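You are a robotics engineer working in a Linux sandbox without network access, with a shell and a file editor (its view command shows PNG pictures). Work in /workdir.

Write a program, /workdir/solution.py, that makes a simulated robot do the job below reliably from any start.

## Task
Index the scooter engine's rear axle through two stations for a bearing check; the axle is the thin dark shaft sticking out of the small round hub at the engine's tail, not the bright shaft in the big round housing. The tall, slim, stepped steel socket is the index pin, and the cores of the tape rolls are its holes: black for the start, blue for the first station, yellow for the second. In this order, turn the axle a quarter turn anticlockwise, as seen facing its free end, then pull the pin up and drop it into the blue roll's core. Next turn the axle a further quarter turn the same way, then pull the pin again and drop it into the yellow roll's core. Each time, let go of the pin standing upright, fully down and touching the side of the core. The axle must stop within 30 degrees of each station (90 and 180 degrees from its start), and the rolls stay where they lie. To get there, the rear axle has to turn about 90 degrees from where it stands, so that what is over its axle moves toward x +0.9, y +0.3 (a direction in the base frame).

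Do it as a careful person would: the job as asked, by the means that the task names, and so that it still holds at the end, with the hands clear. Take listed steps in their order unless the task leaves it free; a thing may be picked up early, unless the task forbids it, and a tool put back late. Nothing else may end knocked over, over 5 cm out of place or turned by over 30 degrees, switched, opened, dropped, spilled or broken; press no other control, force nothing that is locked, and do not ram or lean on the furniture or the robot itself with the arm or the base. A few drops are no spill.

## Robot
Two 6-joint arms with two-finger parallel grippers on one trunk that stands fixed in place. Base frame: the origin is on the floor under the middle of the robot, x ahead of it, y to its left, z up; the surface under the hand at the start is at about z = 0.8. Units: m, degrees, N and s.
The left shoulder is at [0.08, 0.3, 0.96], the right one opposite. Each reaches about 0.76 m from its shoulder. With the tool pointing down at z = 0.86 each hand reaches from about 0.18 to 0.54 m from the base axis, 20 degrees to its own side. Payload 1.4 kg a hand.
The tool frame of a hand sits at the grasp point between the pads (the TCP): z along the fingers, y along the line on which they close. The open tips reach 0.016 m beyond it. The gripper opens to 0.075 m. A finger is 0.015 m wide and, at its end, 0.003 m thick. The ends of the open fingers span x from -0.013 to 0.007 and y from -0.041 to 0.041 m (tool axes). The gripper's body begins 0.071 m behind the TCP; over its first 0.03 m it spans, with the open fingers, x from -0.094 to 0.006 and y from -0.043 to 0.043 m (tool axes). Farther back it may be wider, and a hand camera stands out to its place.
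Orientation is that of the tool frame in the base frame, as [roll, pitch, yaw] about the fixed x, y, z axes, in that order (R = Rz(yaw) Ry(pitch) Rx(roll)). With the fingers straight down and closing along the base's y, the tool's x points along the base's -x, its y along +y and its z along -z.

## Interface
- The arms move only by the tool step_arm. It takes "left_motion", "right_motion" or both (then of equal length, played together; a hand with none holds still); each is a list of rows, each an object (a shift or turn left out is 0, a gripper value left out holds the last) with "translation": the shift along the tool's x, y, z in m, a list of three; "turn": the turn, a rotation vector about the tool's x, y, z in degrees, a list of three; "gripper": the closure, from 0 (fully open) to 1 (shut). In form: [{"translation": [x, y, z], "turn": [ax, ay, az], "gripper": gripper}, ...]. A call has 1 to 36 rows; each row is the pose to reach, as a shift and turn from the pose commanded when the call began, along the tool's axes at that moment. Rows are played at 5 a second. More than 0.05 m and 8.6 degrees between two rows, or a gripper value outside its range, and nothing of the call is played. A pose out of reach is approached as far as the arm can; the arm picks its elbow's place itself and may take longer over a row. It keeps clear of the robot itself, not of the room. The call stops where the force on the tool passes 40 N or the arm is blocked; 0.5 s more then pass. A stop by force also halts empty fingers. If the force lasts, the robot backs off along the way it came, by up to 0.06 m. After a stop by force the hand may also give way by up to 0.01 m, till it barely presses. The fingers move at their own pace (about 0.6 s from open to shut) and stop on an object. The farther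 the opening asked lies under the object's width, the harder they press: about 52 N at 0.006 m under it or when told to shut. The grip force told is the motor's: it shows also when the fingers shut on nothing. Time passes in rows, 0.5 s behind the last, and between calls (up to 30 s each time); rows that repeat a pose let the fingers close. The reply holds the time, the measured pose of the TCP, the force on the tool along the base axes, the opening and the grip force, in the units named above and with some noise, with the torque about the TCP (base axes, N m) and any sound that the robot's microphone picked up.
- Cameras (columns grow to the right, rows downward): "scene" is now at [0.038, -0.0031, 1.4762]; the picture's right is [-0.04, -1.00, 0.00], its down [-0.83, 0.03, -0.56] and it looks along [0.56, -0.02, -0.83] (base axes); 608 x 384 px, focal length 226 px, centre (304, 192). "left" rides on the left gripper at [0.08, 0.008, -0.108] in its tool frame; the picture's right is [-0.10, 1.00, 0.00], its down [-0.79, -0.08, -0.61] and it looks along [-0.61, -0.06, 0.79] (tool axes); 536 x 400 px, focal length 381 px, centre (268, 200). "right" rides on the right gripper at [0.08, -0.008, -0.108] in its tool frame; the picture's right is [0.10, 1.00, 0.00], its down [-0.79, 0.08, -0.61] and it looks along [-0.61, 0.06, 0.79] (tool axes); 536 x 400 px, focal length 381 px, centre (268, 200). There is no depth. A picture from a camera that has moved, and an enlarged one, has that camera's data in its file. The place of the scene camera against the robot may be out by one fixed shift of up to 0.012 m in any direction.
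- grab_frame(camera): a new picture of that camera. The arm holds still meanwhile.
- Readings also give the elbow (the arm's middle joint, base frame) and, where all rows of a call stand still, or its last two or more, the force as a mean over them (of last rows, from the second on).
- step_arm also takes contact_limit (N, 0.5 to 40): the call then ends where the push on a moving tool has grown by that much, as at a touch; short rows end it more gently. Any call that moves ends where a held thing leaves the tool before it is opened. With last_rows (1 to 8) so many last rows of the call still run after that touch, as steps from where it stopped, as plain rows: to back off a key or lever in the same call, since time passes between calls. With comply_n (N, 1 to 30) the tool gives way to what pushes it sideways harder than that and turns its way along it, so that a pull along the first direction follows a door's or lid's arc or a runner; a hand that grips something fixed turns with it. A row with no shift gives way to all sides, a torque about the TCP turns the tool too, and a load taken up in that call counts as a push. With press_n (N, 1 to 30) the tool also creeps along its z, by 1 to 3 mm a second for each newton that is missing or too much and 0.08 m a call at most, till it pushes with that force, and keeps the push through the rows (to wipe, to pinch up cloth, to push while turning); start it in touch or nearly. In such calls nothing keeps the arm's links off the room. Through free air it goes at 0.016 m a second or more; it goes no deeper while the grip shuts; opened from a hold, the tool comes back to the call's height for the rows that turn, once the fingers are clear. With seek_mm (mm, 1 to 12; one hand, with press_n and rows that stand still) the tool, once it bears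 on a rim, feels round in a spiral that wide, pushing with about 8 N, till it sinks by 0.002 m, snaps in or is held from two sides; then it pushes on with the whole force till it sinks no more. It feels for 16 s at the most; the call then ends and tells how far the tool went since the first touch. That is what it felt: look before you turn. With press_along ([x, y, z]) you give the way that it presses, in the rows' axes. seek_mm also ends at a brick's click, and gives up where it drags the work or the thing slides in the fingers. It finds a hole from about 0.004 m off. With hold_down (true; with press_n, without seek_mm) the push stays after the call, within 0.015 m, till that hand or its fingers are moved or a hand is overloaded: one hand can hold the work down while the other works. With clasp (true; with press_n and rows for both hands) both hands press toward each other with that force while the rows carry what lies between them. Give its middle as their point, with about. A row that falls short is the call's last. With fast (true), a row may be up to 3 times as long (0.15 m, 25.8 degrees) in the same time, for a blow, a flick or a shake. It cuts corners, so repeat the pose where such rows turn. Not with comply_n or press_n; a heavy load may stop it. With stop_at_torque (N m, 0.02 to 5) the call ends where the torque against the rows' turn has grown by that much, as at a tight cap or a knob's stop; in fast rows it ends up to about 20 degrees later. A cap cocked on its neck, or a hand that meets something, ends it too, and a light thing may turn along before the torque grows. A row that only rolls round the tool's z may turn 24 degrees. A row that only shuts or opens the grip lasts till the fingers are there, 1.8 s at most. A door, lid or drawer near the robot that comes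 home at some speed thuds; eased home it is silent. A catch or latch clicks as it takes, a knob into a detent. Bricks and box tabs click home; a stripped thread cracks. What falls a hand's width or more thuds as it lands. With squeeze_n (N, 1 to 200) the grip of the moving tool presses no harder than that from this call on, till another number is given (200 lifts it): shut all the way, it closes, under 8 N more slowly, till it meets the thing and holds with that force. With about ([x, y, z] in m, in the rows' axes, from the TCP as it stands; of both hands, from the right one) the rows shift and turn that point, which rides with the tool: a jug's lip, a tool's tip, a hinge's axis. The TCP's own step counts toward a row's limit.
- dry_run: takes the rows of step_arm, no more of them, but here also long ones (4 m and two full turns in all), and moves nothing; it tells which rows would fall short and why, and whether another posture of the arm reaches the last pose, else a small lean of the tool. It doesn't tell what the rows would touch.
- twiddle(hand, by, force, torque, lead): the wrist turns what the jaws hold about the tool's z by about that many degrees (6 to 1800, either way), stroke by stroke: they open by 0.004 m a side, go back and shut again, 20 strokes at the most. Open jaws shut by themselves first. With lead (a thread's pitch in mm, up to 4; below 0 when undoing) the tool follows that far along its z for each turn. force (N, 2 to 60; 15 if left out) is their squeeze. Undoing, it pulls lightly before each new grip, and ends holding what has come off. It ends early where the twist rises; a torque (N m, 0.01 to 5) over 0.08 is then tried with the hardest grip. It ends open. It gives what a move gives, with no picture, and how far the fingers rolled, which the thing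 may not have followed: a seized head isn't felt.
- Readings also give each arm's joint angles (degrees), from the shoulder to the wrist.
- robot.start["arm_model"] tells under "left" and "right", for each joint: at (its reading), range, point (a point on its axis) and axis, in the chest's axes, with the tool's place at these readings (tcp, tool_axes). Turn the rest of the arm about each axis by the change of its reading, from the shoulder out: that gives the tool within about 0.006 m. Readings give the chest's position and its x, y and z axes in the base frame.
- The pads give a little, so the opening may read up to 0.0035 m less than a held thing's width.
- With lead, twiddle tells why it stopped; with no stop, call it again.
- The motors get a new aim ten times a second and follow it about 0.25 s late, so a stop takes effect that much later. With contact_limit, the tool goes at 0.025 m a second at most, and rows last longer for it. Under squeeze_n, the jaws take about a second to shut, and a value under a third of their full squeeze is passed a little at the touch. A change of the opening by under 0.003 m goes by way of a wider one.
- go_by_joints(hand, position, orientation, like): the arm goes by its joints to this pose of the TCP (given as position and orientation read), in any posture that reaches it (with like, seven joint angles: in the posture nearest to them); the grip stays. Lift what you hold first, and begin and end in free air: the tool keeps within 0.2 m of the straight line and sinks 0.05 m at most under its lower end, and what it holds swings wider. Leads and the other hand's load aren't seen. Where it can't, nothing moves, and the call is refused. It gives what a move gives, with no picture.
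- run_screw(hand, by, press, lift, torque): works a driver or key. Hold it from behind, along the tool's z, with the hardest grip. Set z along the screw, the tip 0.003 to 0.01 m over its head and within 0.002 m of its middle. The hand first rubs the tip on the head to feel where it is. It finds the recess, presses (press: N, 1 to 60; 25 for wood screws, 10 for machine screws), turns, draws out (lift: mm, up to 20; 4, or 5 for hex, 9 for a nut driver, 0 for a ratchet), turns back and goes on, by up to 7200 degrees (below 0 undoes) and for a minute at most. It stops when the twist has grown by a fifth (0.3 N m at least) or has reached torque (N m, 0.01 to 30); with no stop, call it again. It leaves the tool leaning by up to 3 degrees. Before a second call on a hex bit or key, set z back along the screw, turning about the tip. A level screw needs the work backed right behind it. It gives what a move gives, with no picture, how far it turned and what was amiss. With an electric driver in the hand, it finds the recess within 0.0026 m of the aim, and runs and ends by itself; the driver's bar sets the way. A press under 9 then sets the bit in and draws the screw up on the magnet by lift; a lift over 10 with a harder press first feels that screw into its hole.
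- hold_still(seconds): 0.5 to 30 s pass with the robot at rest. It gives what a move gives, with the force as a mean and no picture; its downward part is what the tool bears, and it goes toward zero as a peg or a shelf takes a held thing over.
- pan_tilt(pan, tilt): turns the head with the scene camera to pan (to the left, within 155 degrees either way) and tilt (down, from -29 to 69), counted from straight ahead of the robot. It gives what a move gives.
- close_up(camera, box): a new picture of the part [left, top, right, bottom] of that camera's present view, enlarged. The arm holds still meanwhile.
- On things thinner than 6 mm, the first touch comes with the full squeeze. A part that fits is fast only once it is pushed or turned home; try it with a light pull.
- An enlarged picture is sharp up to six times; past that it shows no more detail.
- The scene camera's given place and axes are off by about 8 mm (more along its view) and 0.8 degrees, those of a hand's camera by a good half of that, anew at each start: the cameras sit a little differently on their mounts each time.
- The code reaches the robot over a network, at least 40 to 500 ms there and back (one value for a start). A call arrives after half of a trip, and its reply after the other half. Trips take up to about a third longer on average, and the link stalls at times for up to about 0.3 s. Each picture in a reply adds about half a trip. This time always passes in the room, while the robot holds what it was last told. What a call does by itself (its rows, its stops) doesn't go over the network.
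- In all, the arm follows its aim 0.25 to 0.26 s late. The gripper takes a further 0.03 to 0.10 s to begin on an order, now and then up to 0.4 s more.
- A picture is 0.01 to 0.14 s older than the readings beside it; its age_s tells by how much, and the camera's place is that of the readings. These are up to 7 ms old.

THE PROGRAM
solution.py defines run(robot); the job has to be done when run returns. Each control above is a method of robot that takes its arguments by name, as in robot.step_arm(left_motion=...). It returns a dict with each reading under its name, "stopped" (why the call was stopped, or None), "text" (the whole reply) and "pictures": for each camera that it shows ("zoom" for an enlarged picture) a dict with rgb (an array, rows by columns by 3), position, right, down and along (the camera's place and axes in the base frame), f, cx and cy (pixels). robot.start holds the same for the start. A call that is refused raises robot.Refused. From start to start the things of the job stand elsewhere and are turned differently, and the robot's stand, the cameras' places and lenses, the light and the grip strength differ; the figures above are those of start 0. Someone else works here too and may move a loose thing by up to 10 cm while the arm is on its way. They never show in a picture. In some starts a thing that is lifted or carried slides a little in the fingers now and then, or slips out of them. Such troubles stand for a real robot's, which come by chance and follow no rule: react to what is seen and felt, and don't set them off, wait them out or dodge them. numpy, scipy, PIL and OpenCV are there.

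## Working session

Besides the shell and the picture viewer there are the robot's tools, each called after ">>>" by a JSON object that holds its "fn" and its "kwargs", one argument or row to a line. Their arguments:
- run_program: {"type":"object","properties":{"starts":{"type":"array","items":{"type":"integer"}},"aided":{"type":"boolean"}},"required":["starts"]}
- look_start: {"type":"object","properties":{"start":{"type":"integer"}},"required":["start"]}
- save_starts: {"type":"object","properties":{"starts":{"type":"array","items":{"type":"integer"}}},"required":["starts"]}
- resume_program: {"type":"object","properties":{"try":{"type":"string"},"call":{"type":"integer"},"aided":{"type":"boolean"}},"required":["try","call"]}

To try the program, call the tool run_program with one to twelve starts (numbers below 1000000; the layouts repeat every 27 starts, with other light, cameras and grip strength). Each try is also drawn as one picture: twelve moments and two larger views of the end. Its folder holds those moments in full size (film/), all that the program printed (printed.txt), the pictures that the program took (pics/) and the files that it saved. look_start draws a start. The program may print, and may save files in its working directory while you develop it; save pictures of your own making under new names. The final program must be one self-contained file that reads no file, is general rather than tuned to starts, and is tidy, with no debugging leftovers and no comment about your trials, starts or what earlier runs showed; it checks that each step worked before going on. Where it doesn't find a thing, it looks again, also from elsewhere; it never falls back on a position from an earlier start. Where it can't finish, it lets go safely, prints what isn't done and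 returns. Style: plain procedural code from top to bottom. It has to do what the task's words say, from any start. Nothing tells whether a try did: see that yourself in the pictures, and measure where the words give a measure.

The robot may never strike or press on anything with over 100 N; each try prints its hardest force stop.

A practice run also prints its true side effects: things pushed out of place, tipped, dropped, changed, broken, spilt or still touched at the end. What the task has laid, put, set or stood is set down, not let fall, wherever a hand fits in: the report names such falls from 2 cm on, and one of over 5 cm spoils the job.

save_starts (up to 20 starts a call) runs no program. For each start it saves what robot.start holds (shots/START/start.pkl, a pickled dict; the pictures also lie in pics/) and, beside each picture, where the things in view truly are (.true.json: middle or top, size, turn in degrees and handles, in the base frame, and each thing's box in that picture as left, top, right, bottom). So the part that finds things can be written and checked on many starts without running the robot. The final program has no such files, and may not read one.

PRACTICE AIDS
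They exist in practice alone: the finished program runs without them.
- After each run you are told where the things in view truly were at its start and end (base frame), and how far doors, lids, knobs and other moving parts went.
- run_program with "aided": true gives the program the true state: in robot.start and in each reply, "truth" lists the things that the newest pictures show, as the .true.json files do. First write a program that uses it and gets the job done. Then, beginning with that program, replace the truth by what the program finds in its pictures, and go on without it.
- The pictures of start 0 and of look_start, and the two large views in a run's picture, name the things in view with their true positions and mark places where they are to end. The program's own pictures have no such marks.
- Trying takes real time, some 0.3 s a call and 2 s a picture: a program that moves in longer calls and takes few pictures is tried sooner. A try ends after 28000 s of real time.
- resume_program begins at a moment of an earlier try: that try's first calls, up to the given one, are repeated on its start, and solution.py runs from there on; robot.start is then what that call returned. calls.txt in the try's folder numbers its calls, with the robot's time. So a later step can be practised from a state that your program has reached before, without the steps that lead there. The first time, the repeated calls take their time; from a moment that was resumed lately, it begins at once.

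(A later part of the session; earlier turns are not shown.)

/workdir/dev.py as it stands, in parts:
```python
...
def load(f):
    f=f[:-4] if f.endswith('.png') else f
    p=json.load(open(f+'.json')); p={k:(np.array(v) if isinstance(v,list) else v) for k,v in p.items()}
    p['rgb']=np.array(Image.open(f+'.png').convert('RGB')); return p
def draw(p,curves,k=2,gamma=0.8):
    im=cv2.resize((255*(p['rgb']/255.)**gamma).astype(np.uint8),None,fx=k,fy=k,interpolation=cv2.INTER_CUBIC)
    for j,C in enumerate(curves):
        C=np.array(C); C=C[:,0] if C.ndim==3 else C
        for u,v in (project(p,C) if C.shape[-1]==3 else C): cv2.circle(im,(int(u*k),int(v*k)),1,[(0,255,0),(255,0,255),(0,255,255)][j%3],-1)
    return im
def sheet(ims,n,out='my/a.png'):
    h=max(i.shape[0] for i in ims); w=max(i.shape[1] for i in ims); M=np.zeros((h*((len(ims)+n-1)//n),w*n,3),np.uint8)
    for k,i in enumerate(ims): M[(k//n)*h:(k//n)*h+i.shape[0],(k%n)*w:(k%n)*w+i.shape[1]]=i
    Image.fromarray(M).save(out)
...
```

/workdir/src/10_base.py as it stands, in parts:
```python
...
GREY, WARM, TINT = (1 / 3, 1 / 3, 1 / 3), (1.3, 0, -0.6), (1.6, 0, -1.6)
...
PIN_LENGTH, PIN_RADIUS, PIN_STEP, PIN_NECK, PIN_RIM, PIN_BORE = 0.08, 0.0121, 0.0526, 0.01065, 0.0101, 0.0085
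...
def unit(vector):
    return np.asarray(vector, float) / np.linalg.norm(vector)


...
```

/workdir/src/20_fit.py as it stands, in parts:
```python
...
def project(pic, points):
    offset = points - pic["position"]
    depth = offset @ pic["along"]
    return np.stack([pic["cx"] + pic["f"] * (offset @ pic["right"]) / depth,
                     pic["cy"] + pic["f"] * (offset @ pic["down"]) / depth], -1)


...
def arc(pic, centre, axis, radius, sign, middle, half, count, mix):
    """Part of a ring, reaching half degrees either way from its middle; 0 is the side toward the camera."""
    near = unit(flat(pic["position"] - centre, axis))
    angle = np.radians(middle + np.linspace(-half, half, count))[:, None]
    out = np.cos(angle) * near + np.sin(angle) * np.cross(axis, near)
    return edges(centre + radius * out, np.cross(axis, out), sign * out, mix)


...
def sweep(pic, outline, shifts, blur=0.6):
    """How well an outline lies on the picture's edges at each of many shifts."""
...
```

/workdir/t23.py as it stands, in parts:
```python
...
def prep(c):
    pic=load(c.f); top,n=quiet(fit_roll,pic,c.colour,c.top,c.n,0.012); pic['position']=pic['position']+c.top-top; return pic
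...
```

View /workdir/my/a.png

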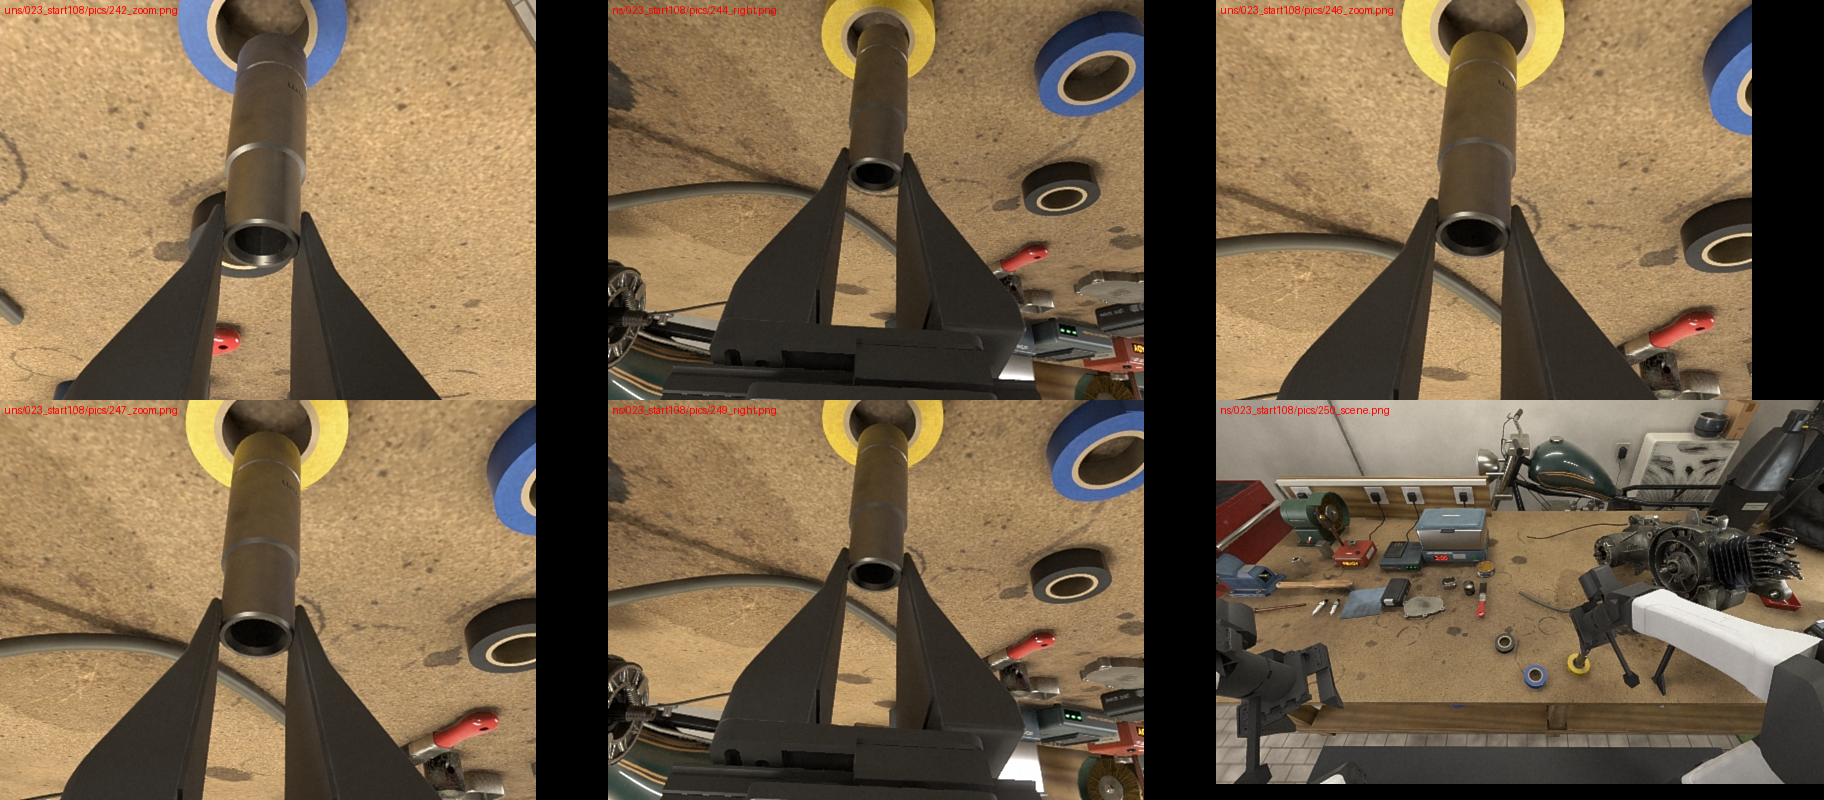

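```bash
cd /workdir && cat t23.py; head -12 runs/023_start104/calls.txt | cut -c1-200; tail -40 runs/023_start104/calls.txt | cut -c1-160 | head -20; grep -n "calib" runs/023_start*/log.txt | cut -c1-100; ls runs/023_start104; cat runs/023_start104/pics/$(ls runs/023_start104/pics | grep zoom.json | tail -3 | head -1)
```

```text
from dev import *
import re
def quiet(f,*a):
    sys.stdout=open(os.devnull,'w')
    try: return f(*a)
    finally: sys.stdout=sys.__stdout__
def cases(run):
    L=open(f'runs/{run}/log.txt').read().split('\n'); out=[]
    zs=[f for f in sorted(glob.glob(f'runs/{run}/pics/*_zoom.png')) if (j:=json.load(open(f[:-4]+'.json')))['position'][2]<1.15 and j['f']<1200 and j['along'][2]<-0.15]
    num=lambda s:np.array([float(x) for x in s.split()])
    k=0
    for i,l in enumerate(L):
        m=re.match(r'    pin (\w+) (\S+) (\S+) \[(.*?)\] \[(.*?)\]',l)
        if not m: continue
        r=re.match(r'    roll (\w+) \S+ \S+ \[(.*?)\] \[(.*?)\]',L[i-1])
        ax=lambda s:unit(np.r_[np.radians(num(s)),1])
        out.append(SimpleNamespace(f=zs[k],colour=r[1],top=num(r[2])/1000,n=ax(r[3]),foot=num(m[4])/1000,axis=ax(m[5]),kind=m[1],score=float(m[2]),q=float(m[3]))); k+=1
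    assert k==len(zs),(k,len(zs))
    return out
def prep(c):
    pic=load(c.f); top,n=quiet(fit_roll,pic,c.colour,c.top,c.n,0.012); pic['position']=pic['position']+c.top-top; return pic
if __name__=='__main__':
    ims=[]
    for s in (1,8,6,10,14):
        C=sorted([c for c in cases(f'017_start{s}') if c.kind!='standing_outline'],key=lambda c:c.q)
        for c in C[:2]:
            pic=prep(c); u,v=project(pic,c.foot+0.045*c.axis).astype(int)
            O=globals()[c.kind](pic,c.foot,c.axis)
            im=np.pad(draw(pic,[O],2,0.6),((400,400),(0,0),(0,0))); im=im[400+2*(v-170):400+2*(v+170),2*(u-80):2*(u+80)].copy()
            cv2.putText(im,f'{s} {c.kind[:4]} {c.score} {c.q}',(3,20),0,0.7,(255,0,0),2); ims.append(cv2.resize(im,None,fx=0.8,fy=0.8))
    sheet(ims,5)
1 3.6 s step_arm
2 7.7 s step_arm
3 8.9 s pan_tilt
4 9.0 s grab_frame
5 10.0 s close_up
6 19.2 s step_arm
7 20.2 s step_arm
8 20.4 s grab_frame
9 24.8 s step_arm
10 24.9 s grab_frame
11 26.6 s step_arm
12 27.4 s step_arm
180 223.5 s grab_frame
181 224.9 s close_up
182 229.9 s step_arm
183 230.0 s grab_frame
184 231.9 s step_arm
185 232.0 s close_up
186 234.0 s step_arm
187 234.2 s close_up
188 235.5 s step_arm
189 235.6 s close_up
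190 238.9 s step_arm
191 240.6 s step_arm
192 241.4 s step_arm
193 241.5 s close_up
194 244.9 s step_arm
195 245.1 s grab_frame
196 246.6 s step_arm
197 246.7 s close_up
198 247.9 s step_arm
199 248.0 s close_up
runs/023_start101/log.txt:3:    calib left None [ 7.   1.5 -7.8] 0.987
runs/023_start102/log.txt:3:    calib left None [-3.9 -2.2  3.5] 0.987
runs/023_start103/log.txt:3:    calib right None [-1.6 -1.2 -4.2] 0.842
runs/023_start103/log.txt:69:    calib left None [ 2.8  0.1 -4.2] 1.0
runs/023_start104/log.txt:3:    calib right None [ 2.1  4.  -0.8] 0.908
runs/023_start104/log.txt:57:    calib left None [-4.6 -4.   5.3] 0.987
runs/023_start105/log.txt:3:    calib left None [ 5.2  0.8 -7. ] 0.987
runs/023_start106/log.txt:3:    calib right None [-0.6 -3.   0.1] 1.0
runs/023_start106/log.txt:43:    calib left None [-2.6  0.5  3.2] 1.0
runs/023_start107/log.txt:3:    calib left None [-6.4 -0.1 -1.7] 1.0
runs/023_start108/log.txt:3:    calib right None [-0.5 -1.   5.4] 0.947
runs/023_start108/log.txt:55:    calib left None [ 3.8  2.3 -2.1] 1.0
runs/023_start109/log.txt:3:    calib left None [ 6.4  2.6 -6.2] 1.0
runs/023_start110/log.txt:3:    calib right None [ 3.5 -0.1 -2.7] 0.987
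runs/023_start110/log.txt:55:    calib left None [-1.8 -2.3  3.8] 1.0
runs/023_start111/log.txt:3:    calib right None [ 3.9 -3.5 -2.8] 0.987
runs/023_start111/log.txt:54:    calib left None [3.4 0.2 2.1] 1.0
calls.txt
film
film.png
log.txt
pics
printed.txt
solution.py
{"position": [0.2513, -0.0048, 0.894], "right": [0.8959, 0.4431, 0.0328], "down": [0.1894, -0.4476, 0.8739], "along": [0.4019, -0.7768, -0.4849], "f": 424.9, "cx": 265.8, "cy": 177.2, "age_s": 0.11}
```

```bash
cd /workdir && cat > t25.py <<'EOF'
from t23 import *
def cases2(run):
    L=open(f'runs/{run}/log.txt').read().split('\n'); out=[]
    zs=[f for f in sorted(glob.glob(f'runs/{run}/pics/*_zoom.png')) if (j:=json.load(open(f[:-4]+'.json')))['position'][2]<1.15 and j['f']<1200 and j['along'][2]<-0.15]
    num=lambda s:np.array([float(x) for x in s.split()])
    k=0
    for i,l in enumerate(L):
        m=re.match(r'    pin (\w+) (\S+) (\S+) \[(.*?)\] \[(.*?)\]',l)
        if not m: continue
        r=re.match(r'    roll (\w+) \S+ \S+ \[(.*?)\] \[(.*?)\]',L[i-1])
        ax=lambda s:unit(np.r_[np.radians(num(s)),1])
        out.append(SimpleNamespace(f=zs[k],colour=r[1],top=num(r[2])/1000,n=ax(r[3]),foot=num(m[4])/1000,axis=ax(m[5]),kind=m[1],score=float(m[2]),q=float(m[3]))); k+=1
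    return out
if __name__=='__main__':
  for s in (101,102,103,104,105,106,107,108,109,110,111):
    row=[]
    for c in cases2(f'023_start{s}'):
        if c.kind=='standing_outline': continue
        try: pic=prep(c)
        except Exception as e: continue
        O=globals()[c.kind](pic,c.foot,c.axis)
        ways=np.array([c.axis, unit(np.cross(c.axis, pic["position"] - c.foot))])
        a=np.arange(-0.04,0.0401,0.0004); b=np.arange(-0.0016,0.00161,0.0004)
        sh=np.stack(np.meshgrid(a,b),-1).reshape(-1,2)
        sc=sweep(pic,O,sh@ways,1.5).reshape(len(b),len(a)).max(0)
        t=sc[np.abs(a)<0.001].max(); far=np.abs(a)>0.004; k=np.argmax(np.where(far,sc,-1))
        row.append((round(t-sc[k],2),c.kind[0],round(t,2),round(a[k]*1000),c.f[-12:-9]))
    print(s,len(row),[tuple(float(x) if isinstance(x,np.floating) else x for x in r) for r in sorted(row)[:3]])
EOF
python t25.py
```

```text
101 19 [(0.04, 'l', 0.25, 14, '256'), (0.06, 'l', 0.28, -30, '254'), (0.06, 'l', 0.31, 28, '113')]
102 17 [(-0.05, 'l', 0.14, 14, '210'), (-0.03, 'l', 0.21, -38, '207'), (-0.01, 'l', 0.2, -38, '212')]
103 18 [(0.03, 'l', 0.3, -38, '244'), (0.03, 'l', 0.33, -38, '242'), (0.04, 'l', 0.24, 23, '112')]
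104 15 [(-0.18, 'l', 0.15, -17, '221'), (-0.13, 'l', 0.22, -15, '225'), (0.05, 'l', 0.3, 28, '097')]
105 16 [(-0.07, 'l', 0.18, 13, '235'), (-0.06, 'l', 0.22, 12, '233'), (-0.02, 'l', 0.24, 9, '231')]
106 20 [(-0.04, 'l', 0.18, 10, '216'), (-0.01, 'l', 0.21, 4, '212'), (-0.0, 'l', 0.18, 9, '220')]
107 16 [(-0.03, 'l', 0.2, 11, '235'), (0.0, 'l', 0.23, 10, '232'), (0.01, 'l', 0.27, -30, '230')]
108 11 [(0.02, 'l', 0.17, 5, '240'), (0.04, 'l', 0.22, 30, '103'), (0.07, 'l', 0.26, 16, '107')]
109 16 [(-0.01, 'l', 0.23, 11, '218'), (0.02, 'l', 0.27, 23, '216'), (0.03, 'l', 0.28, -30, '213')]
110 16 [(-0.01, 'l', 0.22, 24, '225'), (-0.01, 'l', 0.26, -38, '223'), (0.09, 'p', 0.3, 24, '228')]
111 15 [(0.07, 'l', 0.26, -30, '102'), (0.07, 'l', 0.27, 28, '219'), (0.07, 'l', 0.28, -39, '217')]
```

```bash
cd /workdir && cat > t26.py <<'EOF'
from t25 import *
ims=[]
for s,n in ((102,'210'),(102,'207'),(104,'221'),(105,'235'),(106,'216'),(107,'235'),(108,'240'),(110,'225'),(109,'218'),(101,'256'),(103,'244'),(111,'102')):
    c=[c for c in cases2(f'023_start{s}') if c.f[-12:-9]==n][0]
    pic=prep(c); u,v=project(pic,c.foot+0.045*c.axis).astype(int)
    O=globals()[c.kind](pic,c.foot,c.axis)
    im=np.pad(draw(pic,[O],2,0.6),((400,400),(0,0),(0,0))); im=im[400+2*(v-170):400+2*(v+170),2*(u-80):2*(u+80)].copy()
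    cv2.putText(im,f'{s} {n} {c.score} {c.q}',(3,20),0,0.7,(255,0,0),2); ims.append(cv2.resize(im,None,fx=0.8,fy=0.8))
sheet(ims,6)
EOF
python t26.py
```

```text
(no output)
```

View /workdir/my/a.png

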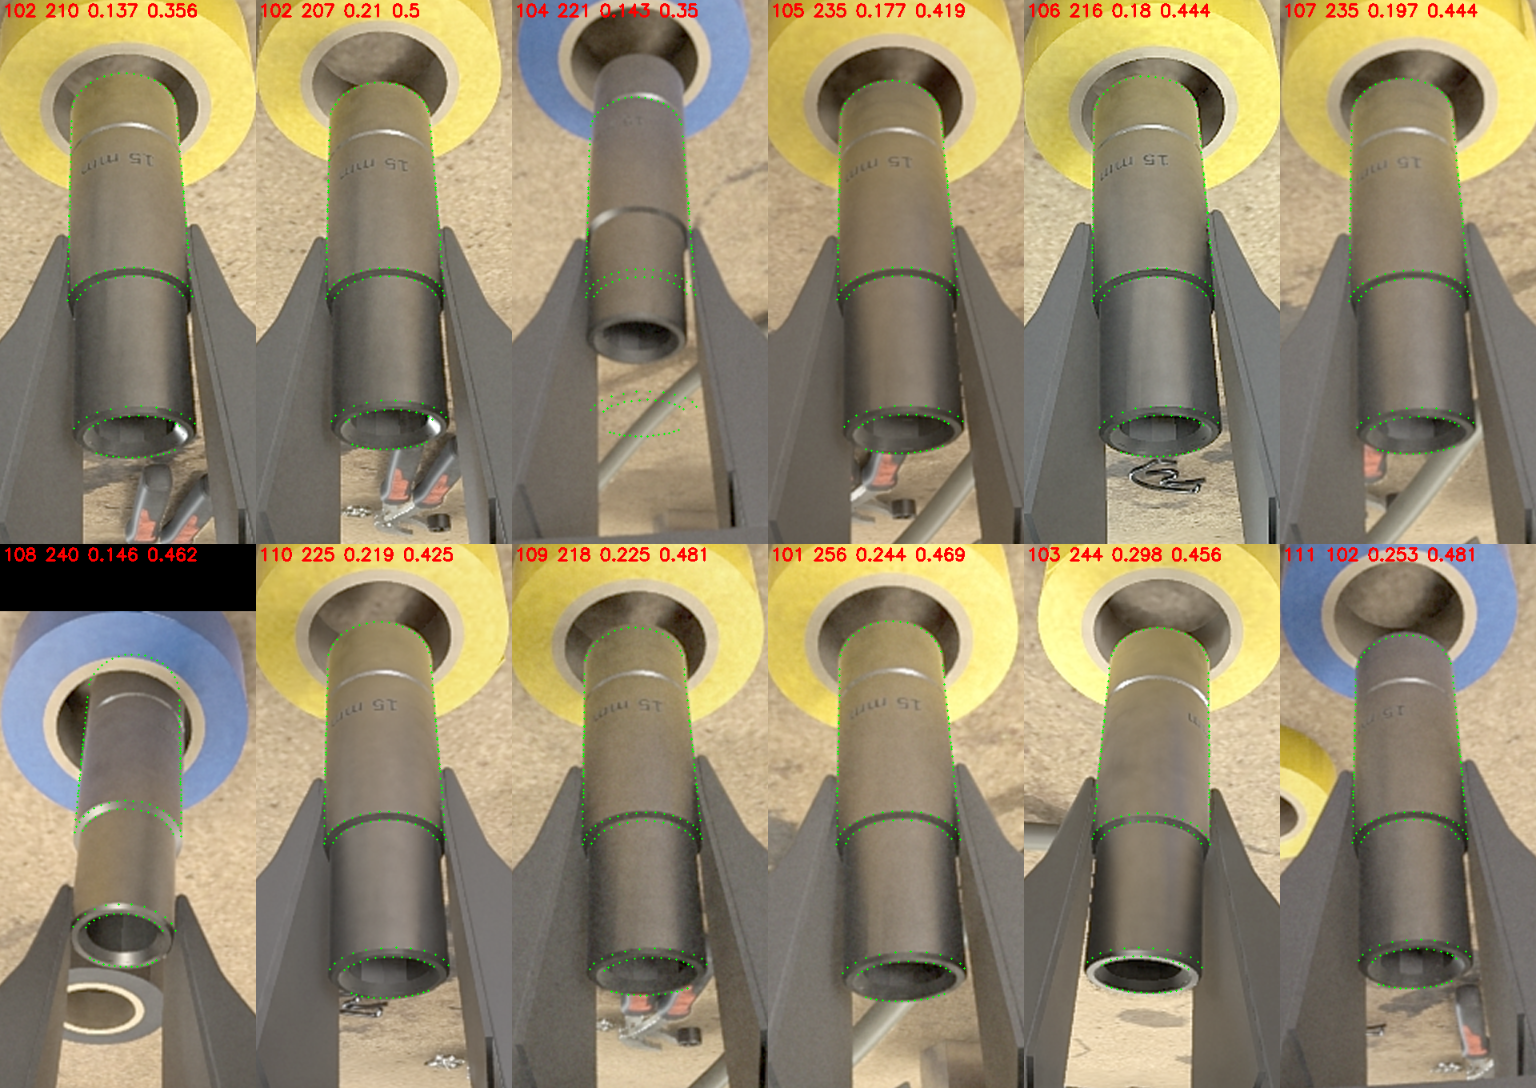

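```bash
cd /workdir && cat > t27.py <<'EOF'
from t25 import *
allc=[]
for s in (101,102,103,104,105,106,107,108,109,110,111):
    for c in cases2(f'023_start{s}'):
        try: c.pic=prep(c)
        except Exception: continue
        c.s=s; c.pic.pop('log',None); allc.append(c)
pickle.dump([vars(c) for c in allc],open('my/cases23.pkl','wb'))
hs=np.arange(-0.004,0.084,0.0002)
P={}
for c in allc[::2]:
    if c.s==104: continue
    for name,mix in (('g',GREY),('t',TINT)):
        for r in (PIN_RADIUS,PIN_NECK):
            O=arc(c.pic,c.foot,c.axis,r,1,0,60,14,mix); O[:,2]=c.axis
            P.setdefault((name,r),[]).append(sweep(c.pic,O,hs[:,None]*c.axis,0.6))
for k,v in P.items():
    v=np.array(v); m=np.abs(v).mean(0); sg=v.mean(0)
    pk=[i for i in range(1,len(hs)-1) if m[i]>m[i-1] and m[i]>=m[i+1] and m[i]>0.25]
    print(k,len(v),[(round(hs[i]*1000,1),round(float(m[i]),2),round(float(sg[i]),2)) for i in pk],'base',np.median(m).round(2))
rs=np.arange(0.005,0.012,0.0001)
for mid in (0,180):
    v=np.array([[sweep(c.pic,arc(c.pic,c.foot+PIN_LENGTH*c.axis,c.axis,r,1,mid,55,14,GREY),np.zeros((1,3)),0.6)[0] for r in rs] for c in allc[::8] if c.s!=104])
    m=np.abs(v).mean(0); sg=v.mean(0)
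    print(mid,[(round(rs[i]*1000,1),round(float(m[i]),2),round(float(sg[i]),2)) for i in range(0,len(rs),3)])
EOF
python t27.py | sed 's/np.float64//g'
```

```text
('g', 0.0121) 149 [((15.2), 0.37, 0.28), ((16.6), 0.47, -0.42), ((52.6), 0.63, -0.61), ((54.4), 0.47, 0.47), ((80.0), 0.33, -0.29), ((81.8), 0.25, -0.2), ((83.2), 0.27, 0.21)] base 0.09
('g', 0.01065) 149 [((13.0), 0.36, 0.26), ((14.8), 0.44, -0.38), ((16.8), 0.34, 0.33), ((51.4), 0.59, -0.57), ((53.2), 0.61, 0.59), ((79.2), 0.3, -0.25), ((80.2), 0.42, 0.38), ((81.2), 0.35, -0.32), ((82.8), 0.27, 0.24)] base 0.11
('t', 0.0121) 149 [((-0.8), 0.26, -0.07), ((8.6), 0.34, 0.09), ((15.0), 0.48, -0.44), ((17.2), 0.36, 0.17), ((23.6), 0.28, -0.25), ((52.8), 0.54, -0.54), ((54.6), 0.35, 0.35)] base 0.14
('t', 0.01065) 149 [((-3.0), 0.25, -0.06), ((6.6), 0.33, 0.08), ((13.0), 0.42, -0.38), ((15.0), 0.38, 0.26), ((22.0), 0.27, -0.24), ((51.4), 0.53, -0.53), ((53.4), 0.42, 0.42), ((79.0), 0.28, -0.25)] base 0.14
0 [((5.0), 0.41, -0.39), ((5.3), 0.39, -0.38), ((5.6), 0.39, -0.36), ((5.9), 0.37, -0.33), ((6.2), 0.34, -0.28), ((6.5), 0.3, -0.21), ((6.8), 0.24, -0.08), ((7.1), 0.25, 0.11), ((7.4), 0.38, 0.32), ((7.7), 0.55, 0.52), ((8.0), 0.67, 0.65), ((8.3), 0.73, 0.7), ((8.6), 0.72, 0.68), ((8.9), 0.67, 0.61), ((9.2), 0.54, 0.44), ((9.5), 0.34, 0.12), ((9.8), 0.34, -0.2), ((10.1), 0.42, -0.36), ((10.4), 0.44, -0.39), ((10.7), 0.39, -0.32), ((11.0), 0.33, -0.16), ((11.3), 0.3, 0.03), ((11.6), 0.31, 0.17), ((11.9), 0.33, 0.25)]
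180 [((5.0), 0.19, 0.13), ((5.3), 0.17, 0.11), ((5.6), 0.16, 0.1), ((5.9), 0.14, 0.08), ((6.2), 0.14, 0.07), ((6.5), 0.15, 0.08), ((6.8), 0.18, 0.1), ((7.1), 0.21, 0.13), ((7.4), 0.25, 0.19), ((7.7), 0.32, 0.28), ((8.0), 0.39, 0.37), ((8.3), 0.48, 0.45), ((8.6), 0.55, 0.51), ((8.9), 0.61, 0.56), ((9.2), 0.64, 0.59), ((9.5), 0.66, 0.62), ((9.8), 0.67, 0.63), ((10.1), 0.65, 0.62), ((10.4), 0.61, 0.58), ((10.7), 0.56, 0.54), ((11.0), 0.48, 0.45), ((11.3), 0.38, 0.35), ((11.6), 0.28, 0.25), ((11.9), 0.22, 0.18)]
```

```bash
cd /workdir && cat > t28.py <<'EOF'
from t25 import *
allc=[SimpleNamespace(**d) for d in pickle.load(open('my/cases23.pkl','rb'))]
R=PIN_RADIUS
RINGS=[(0.0003,R,0),(0.0152,R,0),(0.0166,R,0),(0.0526,R,0),(0.0533,PIN_NECK,0),(0.08,0.0103,0),(0.08,PIN_BORE,0),(0.08,0.0098,180)]
a=np.arange(-0.04,0.0401,0.0003)
D=[]
for c in allc:
    if c.kind=='standing_outline': continue
    D.append((c.s,c.f[-12:-9],c.kind[0],np.array([[[sweep(c.pic,arc(c.pic,c.foot+h*c.axis,c.axis,r,1,mid,60,14,mix),a[:,None]*c.axis,bl) for h,r,mid in RINGS] for mix in (GREY,TINT)] for bl in (0.6,1.2)])))
pickle.dump((a,D),open('my/rings.pkl','wb'))
EOF
time python t28.py; cat > t29.py <<'EOF'
import pickle,numpy as np
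a,D=pickle.load(open('my/rings.pkl','rb'))
def ev(name,f):
    M=[]
    for s,n,k,S in D:
        if (s,n)==(104,'221'): continue
        sc=f(S); t=sc[np.abs(a)<0.0012].max(); far=np.abs(a)>0.004; j=np.argmax(np.where(far,sc,-9))
        M.append((round(float(t/sc[j]),2),round(float(t),2),s,n,k,round(a[j]*1000),round(a[sc.argmax()]*1000,1)))
    M.sort(); print(name,'med',np.median([m[0] for m in M]),'tmin',min(m[1] for m in M),'sd',np.std([m[-1] for m in M if abs(m[-1])<3]).round(2),[m[:6] for m in M[:4]])
for b in (0,1):
    ev(f'{b} grey abs',lambda S:np.abs(S[b,0]).mean(0))
    ev(f'{b} max abs',lambda S:np.abs(S[b]).max(0).mean(0))
    ev(f'{b} mean abs',lambda S:np.abs(S[b]).mean(0).mean(0))
    ev(f'{b} grey sq',lambda S:np.sqrt((S[b,0]**2).mean(0)))
    ev(f'{b} grey nofoot',lambda S:np.abs(S[b,0,1:]).mean(0))
    ev(f'{b} grey upper',lambda S:np.abs(S[b,0,3:]).mean(0))
    ev(f'{b} grey sqrt',lambda S:np.sqrt(np.abs(S[b,0,1:])).mean(0)**2)
    ev(f'{b} signed top',lambda S:(np.abs(S[b,0,1:6]).sum(0)+S[b,0,6:].sum(0))/7)
S=[d for d in D if d[:2]==(104,'221')][0][3]; sc=np.abs(S[0,0,1:]).mean(0); print(a[sc.argmax()],sc.max())
EOF
python t29.py | sed 's/np.float64//g'
```

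```text
0 grey abs med 1.975 tmin 0.2 sd 0.25 [(0.4, 0.2, 104, '225', 'l', -15), (1.27, 0.55, 109, '218', 'l', -29), (1.34, 0.54, 104, '106', 'l', -29), (1.41, 0.42, 109, '226', 'p', -29)]
0 max abs med 1.75 tmin 0.28 sd 0.25 [(0.47, 0.28, 104, '225', 'l', -14), (1.11, 0.43, 109, '226', 'p', -29), (1.19, 0.63, 106, '220', 'l', -29), (1.22, 0.49, 107, '243', 'p', -29)]
0 mean abs med 1.75 tmin 0.22 sd 0.26 [(0.46, 0.22, 104, '225', 'l', -15), (1.14, 0.33, 109, '226', 'p', -29), (1.22, 0.48, 106, '220', 'l', -29), (1.25, 0.46, 107, '099', 'l', -29)]
0 grey sq med 1.61 tmin 0.25 sd 0.24 [(0.46, 0.25, 104, '225', 'l', -14), (1.17, 0.59, 109, '218', 'l', -29), (1.19, 0.48, 109, '226', 'p', -29), (1.25, 0.58, 106, '210', 'l', -29)]
0 grey nofoot med 2.005 tmin 0.17 sd 0.25 [(0.36, 0.17, 104, '225', 'l', -14), (1.16, 0.56, 109, '218', 'l', -29), (1.27, 0.6, 105, '235', 'l', -29), (1.32, 0.58, 106, '214', 'l', -29)]
0 grey upper med 1.8050000000000002 tmin 0.2 sd 0.21 [(0.41, 0.2, 104, '225', 'l', -15), (1.24, 0.55, 106, '210', 'l', -29), (1.26, 0.57, 106, '214', 'l', -29), (1.27, 0.54, 109, '226', 'p', -29)]
0 grey sqrt med 2.26 tmin 0.14 sd 0.27 [(0.32, 0.14, 104, '225', 'l', -15), (1.17, 0.53, 109, '218', 'l', -29), (1.38, 0.58, 105, '235', 'l', -29), (1.4, 0.56, 106, '214', 'l', -29)]
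0 signed top med 2.615 tmin 0.17 sd 0.25 [(0.36, 0.17, 104, '225', 'l', -14), (1.74, 0.51, 108, '240', 'l', -4), (1.75, 0.54, 109, '216', 'l', 27), (1.76, 0.55, 106, '218', 'l', 38)]
1 grey abs med 1.83 tmin 0.21 sd 0.26 [(0.41, 0.21, 104, '225', 'l', -15), (1.16, 0.51, 109, '218', 'l', -29), (1.25, 0.51, 104, '106', 'l', -29), (1.28, 0.55, 105, '235', 'l', -29)]
1 max abs med 1.6349999999999998 tmin 0.29 sd 0.26 [(0.47, 0.29, 104, '225', 'l', -14), (1.05, 0.41, 109, '226', 'p', -29), (1.13, 0.45, 107, '243', 'p', -29), (1.13, 0.61, 106, '220', 'l', -29)]
1 mean abs med 1.6349999999999998 tmin 0.21 sd 0.28 [(0.47, 0.21, 104, '225', 'l', -15), (1.08, 0.32, 109, '226', 'p', -29), (1.15, 0.44, 107, '099', 'l', -29), (1.19, 0.42, 109, '218', 'l', -29)]
1 grey sq med 1.53 tmin 0.25 sd 0.23 [(0.46, 0.25, 104, '225', 'l', -15), (1.09, 0.56, 109, '218', 'l', -29), (1.14, 0.45, 109, '226', 'p', -29), (1.14, 0.59, 105, '235', 'l', -29)]
1 grey nofoot med 1.85 tmin 0.18 sd 0.25 [(0.39, 0.18, 104, '225', 'l', -15), (1.02, 0.51, 109, '218', 'l', -29), (1.07, 0.52, 105, '235', 'l', -29), (1.14, 0.53, 106, '214', 'l', -29)]
1 grey upper med 1.7149999999999999 tmin 0.21 sd 0.22 [(0.42, 0.21, 104, '225', 'l', -15), (1.16, 0.48, 109, '226', 'p', -29), (1.21, 0.53, 106, '214', 'l', -29), (1.23, 0.52, 106, '212', 'l', -29)]
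1 grey sqrt med 2.03 tmin 0.15 sd 0.3 [(0.34, 0.15, 104, '225', 'l', -15), (1.03, 0.48, 109, '218', 'l', -29), (1.11, 0.49, 105, '235', 'l', -29), (1.13, 0.49, 106, '214', 'l', -29)]
1 signed top med 2.43 tmin 0.18 sd 0.26 [(0.39, 0.18, 104, '225', 'l', -15), (1.59, 0.51, 109, '218', 'l', 27), (1.61, 0.52, 106, '218', 'l', 38), (1.71, 0.51, 109, '216', 'l', 27)]
-0.016599999999999872 0.43088178954403006
real	0m41.778s
user	0m40.933s
sys	0m0.684s
```

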